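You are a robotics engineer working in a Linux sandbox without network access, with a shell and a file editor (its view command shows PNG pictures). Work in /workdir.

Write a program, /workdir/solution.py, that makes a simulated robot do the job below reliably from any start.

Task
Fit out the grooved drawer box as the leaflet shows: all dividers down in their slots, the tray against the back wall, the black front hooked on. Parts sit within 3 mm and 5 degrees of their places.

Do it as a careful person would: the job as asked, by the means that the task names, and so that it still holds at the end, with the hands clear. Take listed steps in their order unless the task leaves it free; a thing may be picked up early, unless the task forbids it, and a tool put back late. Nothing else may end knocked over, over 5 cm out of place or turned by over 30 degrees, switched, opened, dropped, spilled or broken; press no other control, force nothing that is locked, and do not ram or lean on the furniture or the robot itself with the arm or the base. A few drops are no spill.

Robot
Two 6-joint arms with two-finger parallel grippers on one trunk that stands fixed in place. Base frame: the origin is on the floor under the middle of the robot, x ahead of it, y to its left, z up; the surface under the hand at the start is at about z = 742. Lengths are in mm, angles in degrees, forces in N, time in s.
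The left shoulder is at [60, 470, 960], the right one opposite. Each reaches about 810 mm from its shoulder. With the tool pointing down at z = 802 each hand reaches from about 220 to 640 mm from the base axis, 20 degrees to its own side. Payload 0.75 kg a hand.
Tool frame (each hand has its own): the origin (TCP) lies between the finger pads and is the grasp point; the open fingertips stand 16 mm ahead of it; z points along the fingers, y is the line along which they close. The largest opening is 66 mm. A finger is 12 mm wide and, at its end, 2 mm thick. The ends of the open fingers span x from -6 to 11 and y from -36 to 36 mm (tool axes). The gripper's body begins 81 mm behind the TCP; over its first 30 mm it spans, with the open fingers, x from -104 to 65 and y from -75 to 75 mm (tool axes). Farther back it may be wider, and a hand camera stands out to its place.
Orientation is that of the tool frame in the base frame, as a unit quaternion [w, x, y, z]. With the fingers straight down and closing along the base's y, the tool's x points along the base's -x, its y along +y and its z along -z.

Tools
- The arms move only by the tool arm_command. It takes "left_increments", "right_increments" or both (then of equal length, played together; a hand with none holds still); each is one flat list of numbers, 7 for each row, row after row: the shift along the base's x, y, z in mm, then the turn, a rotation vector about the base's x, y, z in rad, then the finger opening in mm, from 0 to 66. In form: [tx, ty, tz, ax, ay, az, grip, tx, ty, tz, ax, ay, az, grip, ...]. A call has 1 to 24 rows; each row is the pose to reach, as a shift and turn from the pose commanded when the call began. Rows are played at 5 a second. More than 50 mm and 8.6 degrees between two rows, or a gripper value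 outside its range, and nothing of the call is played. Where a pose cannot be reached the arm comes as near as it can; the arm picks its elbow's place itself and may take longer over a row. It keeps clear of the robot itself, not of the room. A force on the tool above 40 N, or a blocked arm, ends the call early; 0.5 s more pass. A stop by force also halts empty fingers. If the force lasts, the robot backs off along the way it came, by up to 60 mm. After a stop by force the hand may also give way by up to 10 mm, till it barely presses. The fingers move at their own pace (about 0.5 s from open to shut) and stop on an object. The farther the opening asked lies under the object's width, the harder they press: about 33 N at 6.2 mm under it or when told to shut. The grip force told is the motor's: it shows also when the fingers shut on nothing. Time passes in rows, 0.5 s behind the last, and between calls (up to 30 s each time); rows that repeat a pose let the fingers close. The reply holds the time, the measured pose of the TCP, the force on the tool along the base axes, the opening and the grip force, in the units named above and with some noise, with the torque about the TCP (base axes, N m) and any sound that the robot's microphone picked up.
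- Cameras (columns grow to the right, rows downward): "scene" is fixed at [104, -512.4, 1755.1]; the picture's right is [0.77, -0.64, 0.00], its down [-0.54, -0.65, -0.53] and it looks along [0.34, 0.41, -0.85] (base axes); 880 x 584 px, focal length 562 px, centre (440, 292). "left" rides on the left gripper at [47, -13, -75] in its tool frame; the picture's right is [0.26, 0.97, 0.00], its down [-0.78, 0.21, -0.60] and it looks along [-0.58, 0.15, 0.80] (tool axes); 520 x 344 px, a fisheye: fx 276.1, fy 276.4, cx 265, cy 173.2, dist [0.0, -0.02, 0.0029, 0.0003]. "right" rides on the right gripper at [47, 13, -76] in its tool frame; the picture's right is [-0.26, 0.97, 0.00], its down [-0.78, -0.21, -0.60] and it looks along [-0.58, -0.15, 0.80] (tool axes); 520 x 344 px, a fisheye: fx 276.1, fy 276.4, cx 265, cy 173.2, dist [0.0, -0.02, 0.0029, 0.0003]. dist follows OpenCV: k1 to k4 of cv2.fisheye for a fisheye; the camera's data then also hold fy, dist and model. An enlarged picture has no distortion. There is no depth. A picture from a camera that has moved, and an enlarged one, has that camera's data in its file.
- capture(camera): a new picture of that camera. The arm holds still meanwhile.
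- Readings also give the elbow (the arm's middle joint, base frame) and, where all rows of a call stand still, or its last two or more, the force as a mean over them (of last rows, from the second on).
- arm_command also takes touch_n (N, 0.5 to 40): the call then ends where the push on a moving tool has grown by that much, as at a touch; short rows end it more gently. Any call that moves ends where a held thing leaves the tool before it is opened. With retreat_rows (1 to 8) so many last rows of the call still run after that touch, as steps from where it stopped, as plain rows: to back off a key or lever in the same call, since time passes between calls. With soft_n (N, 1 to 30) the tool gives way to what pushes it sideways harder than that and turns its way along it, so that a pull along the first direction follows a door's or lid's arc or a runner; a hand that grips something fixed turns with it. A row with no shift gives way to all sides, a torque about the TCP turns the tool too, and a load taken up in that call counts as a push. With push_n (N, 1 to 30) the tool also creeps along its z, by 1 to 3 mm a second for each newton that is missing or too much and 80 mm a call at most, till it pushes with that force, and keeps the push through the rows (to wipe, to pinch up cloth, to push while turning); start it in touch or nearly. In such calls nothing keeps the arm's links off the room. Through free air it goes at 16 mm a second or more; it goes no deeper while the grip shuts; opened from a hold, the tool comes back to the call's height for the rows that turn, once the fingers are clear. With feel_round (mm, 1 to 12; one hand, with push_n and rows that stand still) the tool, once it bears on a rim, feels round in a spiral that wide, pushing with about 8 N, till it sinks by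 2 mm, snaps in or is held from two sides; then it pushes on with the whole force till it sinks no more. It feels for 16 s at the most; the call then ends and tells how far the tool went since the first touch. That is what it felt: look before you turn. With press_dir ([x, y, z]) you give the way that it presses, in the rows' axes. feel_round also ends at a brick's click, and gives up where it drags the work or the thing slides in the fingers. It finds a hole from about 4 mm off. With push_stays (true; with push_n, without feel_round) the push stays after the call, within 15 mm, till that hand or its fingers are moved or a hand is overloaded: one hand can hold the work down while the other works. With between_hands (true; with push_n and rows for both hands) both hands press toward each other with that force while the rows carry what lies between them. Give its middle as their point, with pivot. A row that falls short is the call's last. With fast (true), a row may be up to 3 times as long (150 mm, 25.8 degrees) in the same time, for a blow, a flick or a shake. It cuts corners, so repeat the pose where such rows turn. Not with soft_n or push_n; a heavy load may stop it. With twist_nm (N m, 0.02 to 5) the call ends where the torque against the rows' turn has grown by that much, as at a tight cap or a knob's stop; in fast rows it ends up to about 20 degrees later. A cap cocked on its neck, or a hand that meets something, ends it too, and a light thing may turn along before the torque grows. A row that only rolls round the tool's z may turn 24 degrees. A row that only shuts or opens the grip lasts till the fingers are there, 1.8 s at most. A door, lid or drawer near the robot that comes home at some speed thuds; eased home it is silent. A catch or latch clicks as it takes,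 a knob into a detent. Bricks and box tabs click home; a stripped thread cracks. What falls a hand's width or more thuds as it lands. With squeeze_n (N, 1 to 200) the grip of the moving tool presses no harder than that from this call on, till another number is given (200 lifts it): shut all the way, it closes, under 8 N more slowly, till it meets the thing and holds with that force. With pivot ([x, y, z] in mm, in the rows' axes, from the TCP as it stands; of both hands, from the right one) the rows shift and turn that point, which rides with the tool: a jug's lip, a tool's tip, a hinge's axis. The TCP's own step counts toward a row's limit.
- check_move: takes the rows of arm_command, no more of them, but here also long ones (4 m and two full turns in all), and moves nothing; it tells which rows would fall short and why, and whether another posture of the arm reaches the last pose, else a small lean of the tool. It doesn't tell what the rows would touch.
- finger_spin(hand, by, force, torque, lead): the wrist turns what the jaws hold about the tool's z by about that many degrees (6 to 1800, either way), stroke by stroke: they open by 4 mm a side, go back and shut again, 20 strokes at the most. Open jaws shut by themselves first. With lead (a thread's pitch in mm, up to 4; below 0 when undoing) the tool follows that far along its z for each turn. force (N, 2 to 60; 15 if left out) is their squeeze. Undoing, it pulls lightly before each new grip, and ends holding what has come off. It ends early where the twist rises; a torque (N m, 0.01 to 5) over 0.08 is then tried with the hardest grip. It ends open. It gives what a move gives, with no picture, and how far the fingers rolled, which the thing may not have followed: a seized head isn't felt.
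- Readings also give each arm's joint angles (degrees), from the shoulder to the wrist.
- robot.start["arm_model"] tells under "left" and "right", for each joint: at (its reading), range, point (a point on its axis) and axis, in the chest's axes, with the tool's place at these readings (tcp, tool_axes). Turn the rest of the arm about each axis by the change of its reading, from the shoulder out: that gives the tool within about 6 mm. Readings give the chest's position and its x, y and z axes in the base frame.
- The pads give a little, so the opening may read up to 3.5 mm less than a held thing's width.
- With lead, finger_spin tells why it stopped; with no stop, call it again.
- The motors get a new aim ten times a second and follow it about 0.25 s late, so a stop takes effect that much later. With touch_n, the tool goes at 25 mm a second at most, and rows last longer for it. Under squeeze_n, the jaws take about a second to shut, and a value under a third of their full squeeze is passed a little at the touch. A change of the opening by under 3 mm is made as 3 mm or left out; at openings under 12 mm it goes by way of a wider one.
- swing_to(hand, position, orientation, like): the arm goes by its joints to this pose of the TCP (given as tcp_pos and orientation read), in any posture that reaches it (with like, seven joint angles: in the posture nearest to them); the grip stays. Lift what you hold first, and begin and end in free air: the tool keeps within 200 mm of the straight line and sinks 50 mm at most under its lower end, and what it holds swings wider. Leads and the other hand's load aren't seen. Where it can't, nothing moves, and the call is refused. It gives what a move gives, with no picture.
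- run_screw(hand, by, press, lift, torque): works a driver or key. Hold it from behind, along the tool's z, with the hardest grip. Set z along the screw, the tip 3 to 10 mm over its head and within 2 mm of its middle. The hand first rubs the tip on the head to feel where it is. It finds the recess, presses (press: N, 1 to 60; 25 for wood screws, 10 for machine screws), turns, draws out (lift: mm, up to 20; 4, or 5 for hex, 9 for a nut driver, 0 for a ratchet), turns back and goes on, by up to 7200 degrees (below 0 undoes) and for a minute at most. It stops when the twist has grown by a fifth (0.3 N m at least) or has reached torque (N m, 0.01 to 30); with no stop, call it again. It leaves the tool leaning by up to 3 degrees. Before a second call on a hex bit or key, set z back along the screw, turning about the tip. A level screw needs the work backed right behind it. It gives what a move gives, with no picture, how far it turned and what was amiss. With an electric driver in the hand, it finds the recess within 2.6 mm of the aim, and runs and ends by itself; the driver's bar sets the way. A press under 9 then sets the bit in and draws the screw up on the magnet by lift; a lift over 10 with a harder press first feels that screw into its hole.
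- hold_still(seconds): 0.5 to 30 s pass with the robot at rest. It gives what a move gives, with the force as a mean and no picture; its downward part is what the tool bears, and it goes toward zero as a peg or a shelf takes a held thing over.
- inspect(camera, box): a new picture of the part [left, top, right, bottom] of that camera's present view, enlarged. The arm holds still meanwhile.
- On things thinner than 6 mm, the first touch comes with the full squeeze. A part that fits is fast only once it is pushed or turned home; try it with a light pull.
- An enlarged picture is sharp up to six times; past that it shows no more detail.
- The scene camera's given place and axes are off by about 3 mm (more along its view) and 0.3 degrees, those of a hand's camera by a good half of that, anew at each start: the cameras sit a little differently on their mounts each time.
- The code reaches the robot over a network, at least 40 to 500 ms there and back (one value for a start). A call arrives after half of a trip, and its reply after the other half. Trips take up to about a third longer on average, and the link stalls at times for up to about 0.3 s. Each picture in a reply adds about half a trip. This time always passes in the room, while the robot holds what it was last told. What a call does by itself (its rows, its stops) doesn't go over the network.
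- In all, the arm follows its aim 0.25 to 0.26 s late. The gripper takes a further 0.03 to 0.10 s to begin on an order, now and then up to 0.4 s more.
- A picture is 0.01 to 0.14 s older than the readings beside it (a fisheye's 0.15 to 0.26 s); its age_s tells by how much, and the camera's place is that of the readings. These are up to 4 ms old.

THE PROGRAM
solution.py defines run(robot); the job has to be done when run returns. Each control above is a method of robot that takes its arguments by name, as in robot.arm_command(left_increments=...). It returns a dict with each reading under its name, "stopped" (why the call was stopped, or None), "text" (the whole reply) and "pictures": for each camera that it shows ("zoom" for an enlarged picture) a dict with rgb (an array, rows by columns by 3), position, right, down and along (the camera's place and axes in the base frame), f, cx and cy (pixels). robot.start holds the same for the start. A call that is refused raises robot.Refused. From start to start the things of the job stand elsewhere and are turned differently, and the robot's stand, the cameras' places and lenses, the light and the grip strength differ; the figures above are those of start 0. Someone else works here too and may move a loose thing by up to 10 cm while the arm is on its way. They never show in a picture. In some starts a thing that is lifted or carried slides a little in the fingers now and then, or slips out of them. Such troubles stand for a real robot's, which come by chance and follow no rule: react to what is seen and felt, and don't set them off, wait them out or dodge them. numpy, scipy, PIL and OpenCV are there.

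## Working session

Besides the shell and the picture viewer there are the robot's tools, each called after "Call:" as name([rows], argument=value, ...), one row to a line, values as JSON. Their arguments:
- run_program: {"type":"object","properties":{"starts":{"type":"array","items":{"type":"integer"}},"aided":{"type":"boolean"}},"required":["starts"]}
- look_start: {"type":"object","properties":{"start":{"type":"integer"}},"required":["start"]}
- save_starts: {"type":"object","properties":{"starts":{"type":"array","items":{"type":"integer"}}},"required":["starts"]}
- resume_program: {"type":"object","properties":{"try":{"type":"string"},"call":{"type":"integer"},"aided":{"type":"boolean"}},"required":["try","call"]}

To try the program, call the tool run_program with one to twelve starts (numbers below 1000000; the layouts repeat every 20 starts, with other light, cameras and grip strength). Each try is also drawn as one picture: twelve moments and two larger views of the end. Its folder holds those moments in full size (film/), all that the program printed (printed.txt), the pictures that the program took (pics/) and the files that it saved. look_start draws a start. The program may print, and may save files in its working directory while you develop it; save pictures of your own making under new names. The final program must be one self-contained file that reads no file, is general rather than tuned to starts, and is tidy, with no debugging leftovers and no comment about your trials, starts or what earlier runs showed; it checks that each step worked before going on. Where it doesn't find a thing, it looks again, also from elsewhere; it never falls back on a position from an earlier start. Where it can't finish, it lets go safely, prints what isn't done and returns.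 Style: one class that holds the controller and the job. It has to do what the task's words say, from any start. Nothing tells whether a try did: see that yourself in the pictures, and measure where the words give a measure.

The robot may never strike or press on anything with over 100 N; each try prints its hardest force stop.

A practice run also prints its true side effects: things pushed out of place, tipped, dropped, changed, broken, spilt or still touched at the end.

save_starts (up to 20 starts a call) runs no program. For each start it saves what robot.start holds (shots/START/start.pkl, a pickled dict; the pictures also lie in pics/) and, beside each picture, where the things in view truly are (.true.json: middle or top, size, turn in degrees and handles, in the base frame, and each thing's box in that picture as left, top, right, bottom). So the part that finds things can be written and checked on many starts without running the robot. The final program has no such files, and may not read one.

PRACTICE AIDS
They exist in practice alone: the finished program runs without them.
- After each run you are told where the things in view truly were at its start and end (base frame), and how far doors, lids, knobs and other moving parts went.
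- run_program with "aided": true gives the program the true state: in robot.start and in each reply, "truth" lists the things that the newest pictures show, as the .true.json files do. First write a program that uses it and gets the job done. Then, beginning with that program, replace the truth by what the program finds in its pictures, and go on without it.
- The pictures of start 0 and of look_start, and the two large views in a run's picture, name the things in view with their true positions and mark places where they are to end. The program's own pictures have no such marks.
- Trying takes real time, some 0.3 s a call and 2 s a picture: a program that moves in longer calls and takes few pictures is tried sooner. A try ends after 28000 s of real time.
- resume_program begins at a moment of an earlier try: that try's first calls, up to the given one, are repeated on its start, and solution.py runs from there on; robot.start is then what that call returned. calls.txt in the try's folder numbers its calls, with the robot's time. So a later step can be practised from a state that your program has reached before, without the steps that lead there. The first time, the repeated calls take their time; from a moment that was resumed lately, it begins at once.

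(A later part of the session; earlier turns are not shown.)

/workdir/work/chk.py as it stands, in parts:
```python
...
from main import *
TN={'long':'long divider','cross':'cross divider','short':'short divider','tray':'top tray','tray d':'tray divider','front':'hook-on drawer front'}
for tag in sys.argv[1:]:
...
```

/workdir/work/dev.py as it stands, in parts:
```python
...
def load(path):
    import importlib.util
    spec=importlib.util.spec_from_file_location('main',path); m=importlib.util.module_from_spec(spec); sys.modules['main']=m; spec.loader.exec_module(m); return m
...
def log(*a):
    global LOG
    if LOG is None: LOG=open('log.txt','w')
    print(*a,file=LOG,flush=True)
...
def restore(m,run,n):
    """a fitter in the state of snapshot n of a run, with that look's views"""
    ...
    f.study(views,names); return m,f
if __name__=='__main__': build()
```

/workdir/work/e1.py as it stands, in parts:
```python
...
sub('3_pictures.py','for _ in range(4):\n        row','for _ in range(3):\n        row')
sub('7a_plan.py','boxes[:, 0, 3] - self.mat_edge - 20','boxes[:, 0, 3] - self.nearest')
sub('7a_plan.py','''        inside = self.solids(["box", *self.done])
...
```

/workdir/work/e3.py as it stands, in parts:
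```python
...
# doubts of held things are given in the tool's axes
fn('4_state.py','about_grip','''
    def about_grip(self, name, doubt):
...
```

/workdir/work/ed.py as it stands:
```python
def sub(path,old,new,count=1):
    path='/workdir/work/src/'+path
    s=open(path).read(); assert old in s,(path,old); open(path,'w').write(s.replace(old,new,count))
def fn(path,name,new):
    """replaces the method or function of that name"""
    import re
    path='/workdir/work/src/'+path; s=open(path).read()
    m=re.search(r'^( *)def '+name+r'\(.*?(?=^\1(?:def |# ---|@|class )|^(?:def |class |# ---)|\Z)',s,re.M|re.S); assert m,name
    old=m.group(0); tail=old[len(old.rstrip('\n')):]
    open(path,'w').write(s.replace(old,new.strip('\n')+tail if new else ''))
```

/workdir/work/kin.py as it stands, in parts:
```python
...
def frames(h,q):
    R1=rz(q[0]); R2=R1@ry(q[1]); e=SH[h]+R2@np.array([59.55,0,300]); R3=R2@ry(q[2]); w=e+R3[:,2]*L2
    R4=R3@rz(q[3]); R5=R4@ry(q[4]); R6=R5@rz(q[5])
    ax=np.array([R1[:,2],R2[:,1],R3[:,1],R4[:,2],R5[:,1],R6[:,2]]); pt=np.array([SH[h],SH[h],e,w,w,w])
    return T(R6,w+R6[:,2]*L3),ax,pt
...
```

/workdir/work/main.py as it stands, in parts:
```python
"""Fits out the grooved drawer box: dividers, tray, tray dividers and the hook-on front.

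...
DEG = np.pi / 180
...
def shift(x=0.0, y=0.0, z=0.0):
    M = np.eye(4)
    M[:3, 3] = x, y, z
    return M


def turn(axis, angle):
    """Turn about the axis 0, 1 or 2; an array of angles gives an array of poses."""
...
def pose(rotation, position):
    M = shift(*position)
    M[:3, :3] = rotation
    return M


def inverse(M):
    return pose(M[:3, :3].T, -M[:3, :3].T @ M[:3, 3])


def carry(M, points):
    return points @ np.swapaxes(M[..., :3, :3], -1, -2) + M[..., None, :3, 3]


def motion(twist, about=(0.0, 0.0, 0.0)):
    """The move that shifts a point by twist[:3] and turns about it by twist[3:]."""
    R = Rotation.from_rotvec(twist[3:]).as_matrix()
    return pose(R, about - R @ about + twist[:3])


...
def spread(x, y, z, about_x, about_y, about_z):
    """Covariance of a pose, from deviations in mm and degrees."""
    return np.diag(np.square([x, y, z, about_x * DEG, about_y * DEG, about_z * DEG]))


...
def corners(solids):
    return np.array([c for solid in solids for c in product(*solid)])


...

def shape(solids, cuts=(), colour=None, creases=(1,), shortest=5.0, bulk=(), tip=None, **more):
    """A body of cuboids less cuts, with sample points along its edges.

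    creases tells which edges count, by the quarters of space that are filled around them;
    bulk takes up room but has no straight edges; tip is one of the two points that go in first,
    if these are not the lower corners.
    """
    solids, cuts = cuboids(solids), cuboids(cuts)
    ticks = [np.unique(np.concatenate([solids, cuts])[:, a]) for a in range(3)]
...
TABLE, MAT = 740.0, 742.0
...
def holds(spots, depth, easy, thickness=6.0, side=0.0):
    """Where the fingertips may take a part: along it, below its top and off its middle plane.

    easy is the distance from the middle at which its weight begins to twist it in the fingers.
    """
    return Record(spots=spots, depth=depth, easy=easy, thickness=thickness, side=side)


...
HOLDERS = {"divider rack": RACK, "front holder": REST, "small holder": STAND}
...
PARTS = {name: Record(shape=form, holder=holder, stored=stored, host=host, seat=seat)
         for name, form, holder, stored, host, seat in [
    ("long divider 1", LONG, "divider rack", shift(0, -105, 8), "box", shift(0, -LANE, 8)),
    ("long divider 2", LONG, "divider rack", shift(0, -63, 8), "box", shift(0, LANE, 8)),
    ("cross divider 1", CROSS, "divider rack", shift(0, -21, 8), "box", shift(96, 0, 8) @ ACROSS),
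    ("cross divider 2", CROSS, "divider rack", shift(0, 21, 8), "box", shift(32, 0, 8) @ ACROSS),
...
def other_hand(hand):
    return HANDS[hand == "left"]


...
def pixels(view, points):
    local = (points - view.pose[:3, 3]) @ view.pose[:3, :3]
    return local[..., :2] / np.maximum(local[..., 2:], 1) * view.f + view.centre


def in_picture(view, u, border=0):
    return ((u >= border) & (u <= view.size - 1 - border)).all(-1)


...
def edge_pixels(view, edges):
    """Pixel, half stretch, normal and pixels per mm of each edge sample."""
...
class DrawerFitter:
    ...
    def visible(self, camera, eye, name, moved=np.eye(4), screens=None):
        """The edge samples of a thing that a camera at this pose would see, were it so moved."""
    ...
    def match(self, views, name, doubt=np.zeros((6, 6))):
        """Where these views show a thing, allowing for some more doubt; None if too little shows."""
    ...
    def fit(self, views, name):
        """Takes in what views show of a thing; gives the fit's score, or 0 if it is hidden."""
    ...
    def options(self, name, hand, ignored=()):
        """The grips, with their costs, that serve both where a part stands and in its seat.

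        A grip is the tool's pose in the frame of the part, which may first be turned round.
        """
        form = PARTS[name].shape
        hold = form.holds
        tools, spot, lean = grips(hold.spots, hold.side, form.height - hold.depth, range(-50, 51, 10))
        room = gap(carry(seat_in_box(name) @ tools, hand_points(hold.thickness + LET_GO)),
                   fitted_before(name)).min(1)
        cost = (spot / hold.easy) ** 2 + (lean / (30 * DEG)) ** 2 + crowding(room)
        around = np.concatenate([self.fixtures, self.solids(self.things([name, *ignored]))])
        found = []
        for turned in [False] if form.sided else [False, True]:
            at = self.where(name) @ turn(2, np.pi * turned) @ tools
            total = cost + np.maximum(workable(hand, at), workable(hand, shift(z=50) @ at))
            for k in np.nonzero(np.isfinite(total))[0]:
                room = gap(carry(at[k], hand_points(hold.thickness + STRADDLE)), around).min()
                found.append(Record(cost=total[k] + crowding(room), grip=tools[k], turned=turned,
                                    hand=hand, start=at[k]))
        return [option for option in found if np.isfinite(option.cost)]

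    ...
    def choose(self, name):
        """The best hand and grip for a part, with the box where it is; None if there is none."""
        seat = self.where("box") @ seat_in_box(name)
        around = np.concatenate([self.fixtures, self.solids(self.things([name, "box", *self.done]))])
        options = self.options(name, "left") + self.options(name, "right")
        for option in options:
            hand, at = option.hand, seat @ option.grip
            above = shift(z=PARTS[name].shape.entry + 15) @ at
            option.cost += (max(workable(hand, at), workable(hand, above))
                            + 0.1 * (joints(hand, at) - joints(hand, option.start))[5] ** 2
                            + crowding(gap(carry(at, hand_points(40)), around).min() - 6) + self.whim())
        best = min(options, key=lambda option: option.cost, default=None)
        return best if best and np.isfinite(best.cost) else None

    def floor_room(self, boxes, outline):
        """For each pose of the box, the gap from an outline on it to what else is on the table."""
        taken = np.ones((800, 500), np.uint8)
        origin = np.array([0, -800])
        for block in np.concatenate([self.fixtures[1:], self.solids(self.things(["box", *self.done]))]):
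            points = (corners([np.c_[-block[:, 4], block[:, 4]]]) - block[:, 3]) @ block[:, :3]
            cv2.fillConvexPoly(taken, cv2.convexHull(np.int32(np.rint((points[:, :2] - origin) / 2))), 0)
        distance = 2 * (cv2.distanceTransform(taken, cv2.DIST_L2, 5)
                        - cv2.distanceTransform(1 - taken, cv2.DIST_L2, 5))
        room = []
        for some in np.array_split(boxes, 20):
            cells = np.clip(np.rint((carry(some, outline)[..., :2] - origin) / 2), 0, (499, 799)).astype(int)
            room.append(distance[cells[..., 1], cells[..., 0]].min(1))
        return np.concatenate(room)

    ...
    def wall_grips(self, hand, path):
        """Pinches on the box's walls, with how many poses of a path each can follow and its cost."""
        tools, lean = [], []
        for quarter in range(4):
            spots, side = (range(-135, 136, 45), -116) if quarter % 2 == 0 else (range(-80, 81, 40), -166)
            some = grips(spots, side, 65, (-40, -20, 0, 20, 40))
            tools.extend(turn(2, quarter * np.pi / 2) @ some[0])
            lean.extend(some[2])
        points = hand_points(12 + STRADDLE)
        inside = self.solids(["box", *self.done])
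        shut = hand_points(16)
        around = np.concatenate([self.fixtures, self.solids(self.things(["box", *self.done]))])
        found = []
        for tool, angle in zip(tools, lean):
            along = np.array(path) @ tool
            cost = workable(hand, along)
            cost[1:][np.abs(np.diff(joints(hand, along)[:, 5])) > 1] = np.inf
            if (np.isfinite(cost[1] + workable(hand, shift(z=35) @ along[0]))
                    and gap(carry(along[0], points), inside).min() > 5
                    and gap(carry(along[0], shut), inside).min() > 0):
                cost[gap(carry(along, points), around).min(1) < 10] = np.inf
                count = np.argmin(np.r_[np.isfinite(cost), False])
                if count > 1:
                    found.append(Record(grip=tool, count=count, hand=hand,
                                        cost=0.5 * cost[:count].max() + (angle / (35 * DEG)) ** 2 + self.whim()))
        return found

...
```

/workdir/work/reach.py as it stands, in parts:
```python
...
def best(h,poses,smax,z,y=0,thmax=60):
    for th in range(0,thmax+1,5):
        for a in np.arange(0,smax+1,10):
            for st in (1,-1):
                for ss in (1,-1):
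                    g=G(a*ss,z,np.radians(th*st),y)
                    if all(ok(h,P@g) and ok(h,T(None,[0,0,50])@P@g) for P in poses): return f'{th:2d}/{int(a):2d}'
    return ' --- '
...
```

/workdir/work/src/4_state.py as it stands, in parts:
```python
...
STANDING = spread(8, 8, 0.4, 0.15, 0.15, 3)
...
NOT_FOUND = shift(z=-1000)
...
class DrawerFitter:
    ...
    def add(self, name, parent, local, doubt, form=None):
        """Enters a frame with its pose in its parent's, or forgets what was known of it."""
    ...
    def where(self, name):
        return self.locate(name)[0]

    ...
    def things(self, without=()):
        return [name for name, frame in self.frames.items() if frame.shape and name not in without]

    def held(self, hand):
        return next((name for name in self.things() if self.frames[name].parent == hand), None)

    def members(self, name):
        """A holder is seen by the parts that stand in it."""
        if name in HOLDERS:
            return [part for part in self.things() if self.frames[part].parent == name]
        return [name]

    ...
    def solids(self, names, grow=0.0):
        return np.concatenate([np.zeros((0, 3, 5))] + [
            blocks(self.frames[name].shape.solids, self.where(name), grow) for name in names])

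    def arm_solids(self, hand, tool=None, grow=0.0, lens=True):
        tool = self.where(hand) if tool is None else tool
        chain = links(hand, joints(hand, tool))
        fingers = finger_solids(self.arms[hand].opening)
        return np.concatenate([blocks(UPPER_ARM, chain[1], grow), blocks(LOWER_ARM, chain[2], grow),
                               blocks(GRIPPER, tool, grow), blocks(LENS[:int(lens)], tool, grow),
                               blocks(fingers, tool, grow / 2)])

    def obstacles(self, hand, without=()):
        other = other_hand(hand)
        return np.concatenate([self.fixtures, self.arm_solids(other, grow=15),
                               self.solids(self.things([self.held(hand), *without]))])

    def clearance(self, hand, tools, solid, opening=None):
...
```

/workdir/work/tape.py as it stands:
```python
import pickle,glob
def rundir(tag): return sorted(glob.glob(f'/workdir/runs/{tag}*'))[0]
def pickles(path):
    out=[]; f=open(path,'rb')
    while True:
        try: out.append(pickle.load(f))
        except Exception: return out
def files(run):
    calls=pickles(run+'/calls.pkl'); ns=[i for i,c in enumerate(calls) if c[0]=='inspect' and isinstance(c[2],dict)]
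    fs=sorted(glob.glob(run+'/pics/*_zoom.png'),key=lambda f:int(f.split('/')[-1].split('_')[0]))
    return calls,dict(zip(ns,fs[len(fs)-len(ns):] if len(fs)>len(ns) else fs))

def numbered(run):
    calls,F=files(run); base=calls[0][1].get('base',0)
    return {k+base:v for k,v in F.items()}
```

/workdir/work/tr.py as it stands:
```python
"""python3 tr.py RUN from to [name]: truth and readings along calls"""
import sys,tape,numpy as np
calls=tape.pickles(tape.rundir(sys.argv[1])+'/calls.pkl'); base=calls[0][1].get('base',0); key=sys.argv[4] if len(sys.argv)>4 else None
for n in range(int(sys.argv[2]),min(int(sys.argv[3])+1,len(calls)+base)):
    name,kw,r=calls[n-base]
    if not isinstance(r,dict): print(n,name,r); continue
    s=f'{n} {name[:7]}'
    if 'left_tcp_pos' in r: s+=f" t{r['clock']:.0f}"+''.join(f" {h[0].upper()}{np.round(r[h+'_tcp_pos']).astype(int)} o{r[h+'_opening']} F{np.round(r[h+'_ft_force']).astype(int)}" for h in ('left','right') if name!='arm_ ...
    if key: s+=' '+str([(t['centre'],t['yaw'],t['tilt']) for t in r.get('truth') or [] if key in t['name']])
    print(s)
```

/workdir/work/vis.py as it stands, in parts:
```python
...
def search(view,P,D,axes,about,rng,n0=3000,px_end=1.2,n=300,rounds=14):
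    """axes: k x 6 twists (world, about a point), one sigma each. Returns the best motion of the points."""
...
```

```bash
cd /workdir/work; grep -h "STOPPED\|DROP\|CASE" ../runs/021_start*/log.txt | cut -c1-100; for s in 95 96; do n=$(grep -o "STOPPED [0-9]*" ../runs/021_start$s/log.txt | tail -1 | cut -d' ' -f2); python3 tr.py 021_start$s $((n-1)) $n | cut -c1-120; done
cat > cases.py <<'E'
import tape,re,glob,numpy as np,cv2
from PIL import Image
rows=[]
for s in (86,87,90,93,94):
    run=tape.rundir(f'021_start{s}'); calls,F=tape.files(run); n=int(re.search(r'CASE (\d+)',open(run+'/log.txt').read())[1])
    row=[]
    for k in range(n-3,n):
        im=np.zeros((330,500,3),np.uint8)
        if k in F:
            a=np.array(Image.open(F[k]).convert('RGB')); f=min(500/a.shape[1],330/a.shape[0]); a=cv2.resize(a,None,fx=f,fy=f,interpolation=cv2.INTER_AREA); im[:a.shape[0],:a.shape[1]]=a[:330,:500]
        row.append(im)
    rows.append(np.hstack(row))
Image.fromarray(np.vstack(rows)).save('v.png')
E
python3 cases.py
```

```text
[61 t0] DROP long divider 1 [472. 249. 791.]
CASE 77
[151 t0] DROP long divider 2 [402.  31. 899.]
CASE 165
[238 t0] DROP cross divider 1 [461. 288. 852.]
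CASE 251
[296 t0] DROP cross divider 2 [362.  48. 850.]
CASE 310
[332 t0] DROP short divider 1 [425. 160. 886.]
CASE 344
[428 t0] DROP short divider 2 [517.  80. 853.]
CASE 443
[562 t0] DROP tray [ 446. -164.  919.]
CASE 576
STOPPED 92 arm_command stopped in row 11 (left hand): the held thing left the tool; the commanded po
CASE 106
STOPPED 410 arm_command stopped in row 10 (left hand): the held thing left the tool; the commanded p
CASE 424
[221 t0] DROP cross divider 1 [455. 343. 808.]
CASE 234
91 arm_com t213 L[564 164 785] o5.1 F[ 6 -5  0]
92 arm_com t216 L[562 163 839] o0.0 F[ 5 -3  1] stopped in row 11 (left hand): the held thing left the tool; the command
409 arm_com t775 L[489 468 786] o4.8 F[-3  0  0]
410 arm_com t778 L[490 469 849] o0.0 F[-1  0  0] stopped in row 10 (left hand): the held thing left the tool; the comman
```

View /workdir/work/v.png

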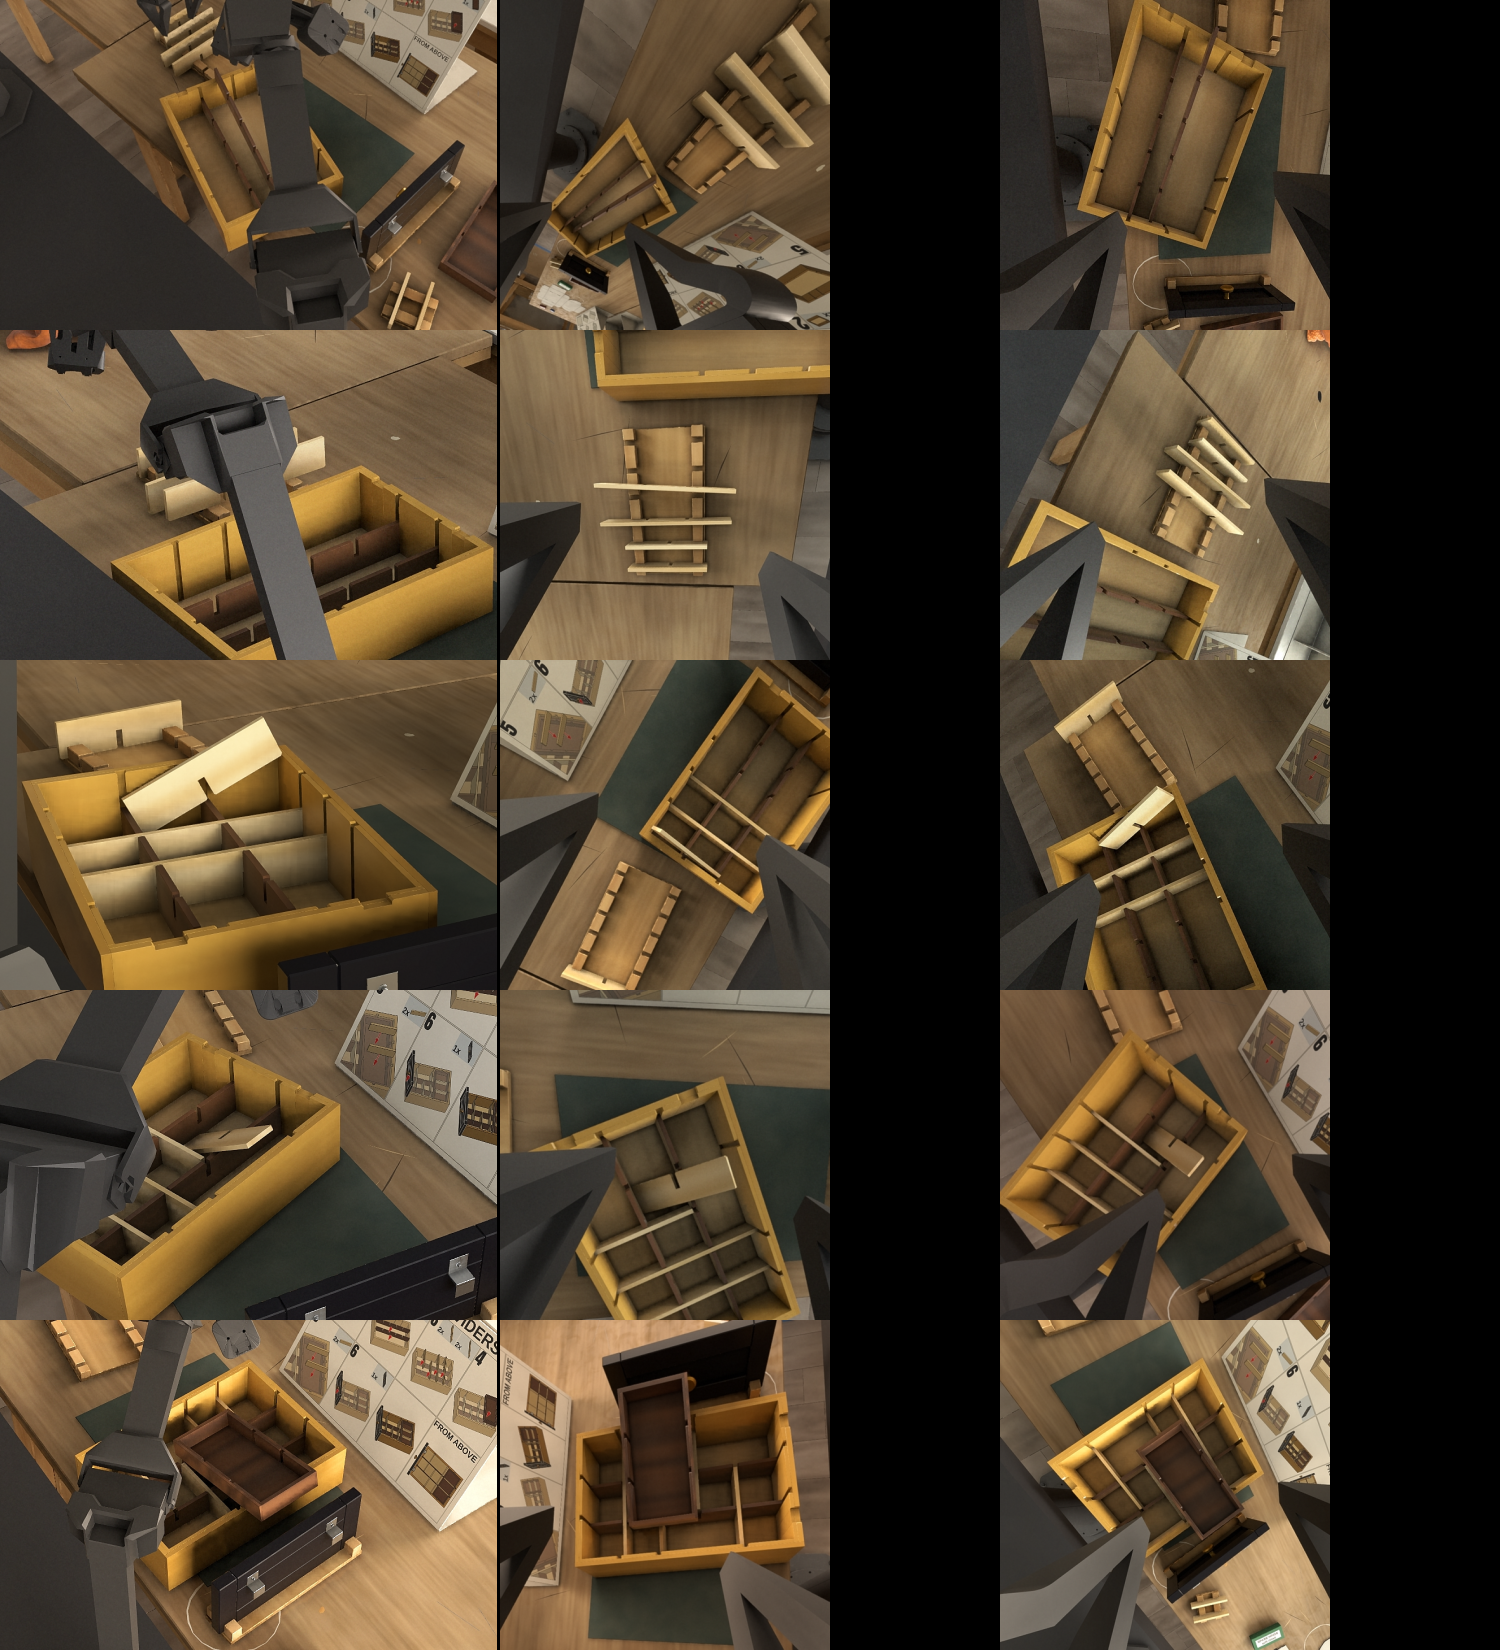

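```bash
cd /workdir/work; cat > e4.py <<'E'
from ed import *
sub('1_geometry.py','''def shape(''','''def relief(solid):
    """The height of the blocks over the table, in cells of 2 mm."""
    heights = np.full((800, 500), TABLE, np.float32)
    tops = [(corners([np.c_[-block[:, 4], block[:, 4]]]) - block[:, 3]) @ block[:, :3] for block in solid]
    for points in sorted(tops, key=lambda points: points[:, 2].max()):
        hull = cv2.convexHull(np.int32(np.stack(cells_of(points)[::-1], -1)))
        cv2.fillConvexPoly(heights, hull, max(TABLE, float(points[:, 2].max())))
    return heights


def cells_of(points):
    x, y = np.moveaxis(np.rint(points[..., :2] / 2).astype(int), -1, 0)
    return np.clip(y + 400, 0, 799), np.clip(x, 0, 499)


def shape(''')
fn('7a_plan.py','floor_room','''
    def floor_room(self, boxes, outline):
        """For each pose of the box, the gap from an outline on it to what else is on the table."""
        free = np.uint8(relief(self.surroundings(["box", *self.done])) == TABLE)
        distance = 2 * (cv2.distanceTransform(free, cv2.DIST_L2, 5)
                        - cv2.distanceTransform(1 - free, cv2.DIST_L2, 5))
        return np.concatenate([distance[cells_of(carry(some, outline))].min(1)
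                               for some in np.array_split(boxes, 20)])
''')
sub('4_state.py','''    def obstacles(self, hand, without=()):
        other = other_hand(hand)
        return np.concatenate([self.fixtures, self.arm_solids(other, grow=15),
                               self.solids(self.things([self.held(hand), *without]))])
''','''    def surroundings(self, without):
        return np.concatenate([self.fixtures, self.solids(self.things(without))])

    def obstacles(self, hand):
        return np.concatenate([self.surroundings([self.held(hand)]), self.arm_solids(other_hand(hand), grow=15)])
''')
sub('7a_plan.py','np.concatenate([self.fixtures, self.solids(self.things([name, *ignored]))])','self.surroundings([name, *ignored])')
sub('7a_plan.py','np.concatenate([self.fixtures, self.solids(self.things([name, "box", *self.done]))])','self.surroundings([name, "box", *self.done])')
sub('7a_plan.py','np.concatenate([self.fixtures, self.solids(self.things(["box", *self.done]))])','self.surroundings(["box", *self.done])')
E
python3 e4.py; python3 dev.py
cat > s1.py <<'E'
import sys,re,pickle,time,dev,tape,numpy as np,cv2
m=dev.load('main.py'); from main import *
from PIL import Image
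TN={'long':'long divider','cross':'cross divider','short':'short divider','tray':'top tray','tray d':'tray divider','front':'hook-on drawer front'}
def case(s):
    run=tape.rundir(f'021_start{s}'); calls,F=tape.files(run); n=int(re.search(r'CASE (\d+)',open(run+'/log.txt').read())[1])
    k=min(k for k in range(n-3,n) if k in F and calls[k][0]=='inspect')
    f,views,names=dev.restore(m,f'021_start{s}',k); name,hand,last=pickle.load(open(run+'/drop.pkl','rb'))
    for v in views:
        for t in f.things([name]):
            if f.frames[t].parent is None and f.members(t) and np.linalg.norm(f.where(t)[:2,3]-last[:2,3])<300: f.fit([v],t)
    T=[t for c in calls[n-3:n] for t in c[2].get('truth') or [] if t['name']==TN['tray d' if name.startswith('tray d') else name.split()[0]]]
    T=min(T,key=lambda t:np.linalg.norm(np.array(t['centre'])[:2]-last[:2,3])+(1000 if any(np.linalg.norm(np.array(t['centre'])-carry(f.where(p),np.array([[0,0,21.]]))[0])<12 for p in PARTS if p!=name) else 0))
    return f,views,name,last,T
def resting(f,name,last,scatter,count=4000):
    form,rng=PARTS[name].shape,f.rng
    floor=cv2.dilate(relief(f.solids(f.things([name]))),np.ones((3,3)))
    middle=np.array([0,0,form.height/2]); points=form.edges[::1+len(form.edges)//150,:3]-middle
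    yaw=np.arctan2(last[1,0],last[0,0])+rng.normal(0,scatter/130,count)*rng.random(count)
    roll=np.where(rng.random(count)<.6,rng.integers(-1,2,count)*np.pi/2,rng.uniform(-2,2,count))
    spots=last[:2,3]+rng.normal(0,scatter,(count,2))*rng.random((count,1))
    pitch,height=np.zeros(count),np.full(count,np.inf)
    for step in 0,15,15,10,7,5,3,2,1:
        trial=pitch+rng.normal(0,step*DEG,count)
        poses=turn(2,yaw)@turn(1,trial)@turn(0,roll); poses[:,:2,3]=spots
        at=carry(poses,points); z=(floor[cells_of(at)]-at[...,2]).max(1)
        pitch,height=np.where(z<height,trial,pitch),np.minimum(z,height)
    poses=turn(2,yaw)@turn(1,pitch)@turn(0,roll); poses[:,:3,3]=np.c_[spots,height]
    return poses@shift(*-middle)
def likeness(view,edges,poses,tol):
    u=pixels(view,carry(poses,edges[:,:3])); along=pixels(view,carry(poses,edges[:,:3]+edges[:,3:6]))-u
    way=np.rint(np.arctan2(along[...,0],-along[...,1])/(np.pi/12)).astype(int)%12
    x,y=np.moveaxis(np.clip(np.rint(u),0,view.size-1).astype(int),-1,0)
    scale=view.f/np.linalg.norm(poses[0,:3,3]-view.pose[:3,3])
    return in_picture(view,u)/(1+(view.distance[way,y,x]/(tol*scale))**2)@edges[:,6]/edges[:,6].sum()
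def blank(f,view,name):
    edges=np.concatenate([f.visible(view.camera,view.pose,t) for t in f.things([name]) if t not in HOLDERS])
    u,along,normal,scale=edge_pixels(view,edges); way=np.rint(np.arctan2(*normal.T[::-1])/(np.pi/12)).astype(int)
    out=[]
    for k in range(12):
        free=np.uint8(view.distance[k]>0); near=np.abs((way-k+6)%12-6)<=1
        cv2.polylines(free,list(np.int32(np.stack([u-1.3*along,u+1.3*along],1)[near].clip(-1e4,1e4))),False,1,int(3+2*np.median(scale)))
        out.append(cv2.distanceTransform(free,cv2.DIST_L2,3))
    return Record(**{**vars(view),'distance':np.stack(out)})
def err(M,T,form): 
    c=carry(M,np.array([[0,0,form.height/2]]))[0]; return np.linalg.norm(c-T['centre'])
if __name__=='__main__':
  for s in map(int,sys.argv[1:]):
    f,views,name,last,T=case(s); form=PARTS[name].shape; t0=time.time()
    for v in views: v.pose=f.where(v.camera)
    P=resting(f,name,last,35); t1=time.time()
    B=[blank(f,v,name) for v in views]; edges=form.edges[::1+len(form.edges)//100]
    print(s,name,T['centre'],T['yaw'],T['tilt'],'views',len(views),f'{t1-t0:.1f}s nearest {min(err(M,T,form) for M in P):.1f}')
    for tag,V in ('raw',views),('blank',B):
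        Q=P; A=shift(z=form.height/2)
        for k,tol in enumerate(np.geomspace(5,1,10)):
            sc=sum(likeness(v,edges,Q,tol) for v in V)/len(V); o=np.argsort(-sc)[:int(300*.75**k)]; Q=Q[o]; best=sc[o]
            kids=Q[f.rng.integers(len(Q),size=600)]; tw=f.rng.normal(size=(600,6))*tol*f.rng.random((600,1))*[3,1,1,1.5/form.height*2,1/form.tips[1,0],1/form.tips[1,0]]
            Q0=Q; Q=np.concatenate([Q,kids@A@np.array([motion(t) for t in tw])@inverse(A)])
        print('  ',tag,best[:3].round(2),[round(err(M,T,form)) for M in Q0[:5]],'tilt',round(np.degrees(np.arccos(Q0[0][2,2]))),f'{time.time()-t1:.1f}s')
        f.add(name,None,Q0[0],spread(8,2,2,8,2,2)); r=f.match(views,name); print('     match',r and (round(r.score,2),r.count)); f.add(name,None,NOT_FOUND,STANDING)
E
(python3 s1.py 84 86 87 88 90 >o1 2>&1 & python3 s1.py 93 94 95 96 99 > o2 2>&1; wait); cat o1 o2
```

```text
84 long divider 1 [475.0, 248.0, 769.0] -10.0 0 views 3 0.2s nearest 0.8
   raw [0.4  0.4  0.38] [3, 3, 29, 30, 31] tilt 3 0.8s
     match (np.float64(0.7), 356)
   blank [0.38 0.38 0.38] [4, 4, 4, 4, 4] tilt 1 1.2s
     match (np.float64(0.68), 364)
86 long divider 2 [393.0, 23.0, 810.0] -110.0 14 views 3 0.1s nearest 3.2
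   raw [0.4  0.4  0.39] [7, 7, 7, 7, 7] tilt 15 0.6s
     match (np.float64(0.64), 361)
   blank [0.39 0.39 0.38] [7, 6, 7, 7, 7] tilt 15 1.0s
     match (np.float64(0.66), 362)
87 cross divider 1 [462.0, 284.0, 783.0] -3.0 0 views 3 0.1s nearest 0.6
   raw [0.37 0.37 0.37] [5, 5, 4, 4, 4] tilt 2 0.6s
     match (np.float64(0.77), 202)
   blank [0.39 0.39 0.38] [4, 5, 5, 5, 5] tilt 2 1.1s
     match (np.float64(0.77), 204)
88 cross divider 2 [359.0, 49.0, 771.0] -89.0 0 views 3 0.1s nearest 24.3
   raw [0.31 0.3  0.3 ] [59, 60, 58, 58, 60] tilt 34 0.6s
     match (np.float64(0.49), 218)
   blank [0.29 0.29 0.29] [38, 38, 56, 38, 56] tilt 21 1.1s
     match (np.float64(0.53), 207)
90 short divider 1 [389.0, 162.0, 816.0] -6.0 24 views 3 0.1s nearest 4.8
   raw [0.54 0.54 0.53] [5, 3, 4, 4, 3] tilt 26 0.5s
     match (np.float64(0.81), 214)
   blank [0.44 0.44 0.44] [6, 6, 6, 6, 4] tilt 24 0.9s
     match (np.float64(0.8), 220)
93 short divider 2 [491.0, 80.0, 793.0] -71.0 91 views 3 0.2s nearest 2.7
   raw [0.49 0.48 0.48] [3, 2, 2, 2, 2] tilt 98 0.6s
     match (np.float64(0.82), 206)
   blank [0.51 0.51 0.51] [1, 1, 1, 2, 1] tilt 91 0.9s
     match (np.float64(0.8), 205)
94 tray [445.0, -163.0, 829.0] 5.0 12 views 3 0.2s nearest 1.9
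   raw [0.51 0.5  0.49] [4, 4, 4, 4, 4] tilt 11 0.7s
     match (np.float64(0.77), 644)
   blank [0.45 0.45 0.45] [4, 4, 4, 4, 4] tilt 12 1.2s
     match (np.float64(0.77), 645)
95 long divider 1 [569.0, 163.0, 769.0] -4.0 0 views 3 0.1s nearest 5.3
   raw [0.27 0.27 0.26] [29, 29, 28, 29, 28] tilt 84 0.6s
     match (np.float64(0.45), 221)
   blank [0.26 0.26 0.25] [4, 9, 5, 5, 10] tilt 1 1.0s
     match (np.float64(0.6), 214)
96 short divider 2 [507.0, 471.0, 769.0] -7.0 0 views 3 0.2s nearest 2.3
   raw [0.37 0.37 0.36] [63, 62, 8, 8, 9] tilt 6 0.6s
     match (np.float64(0.38), 187)
   blank [0.33 0.33 0.33] [14, 14, 17, 17, 17] tilt 4 0.9s
     match (np.float64(0.34), 138)
99 cross divider 1 [458.0, 344.0, 769.0] 8.0 0 views 3 0.1s nearest 1.7
   raw [0.36 0.36 0.35] [4, 5, 5, 7, 6] tilt 8 1.1s
     match (np.float64(0.6), 211)
   blank [0.34 0.34 0.34] [12, 11, 12, 11, 14] tilt 8 1.8s
     match (np.float64(0.61), 233)
```

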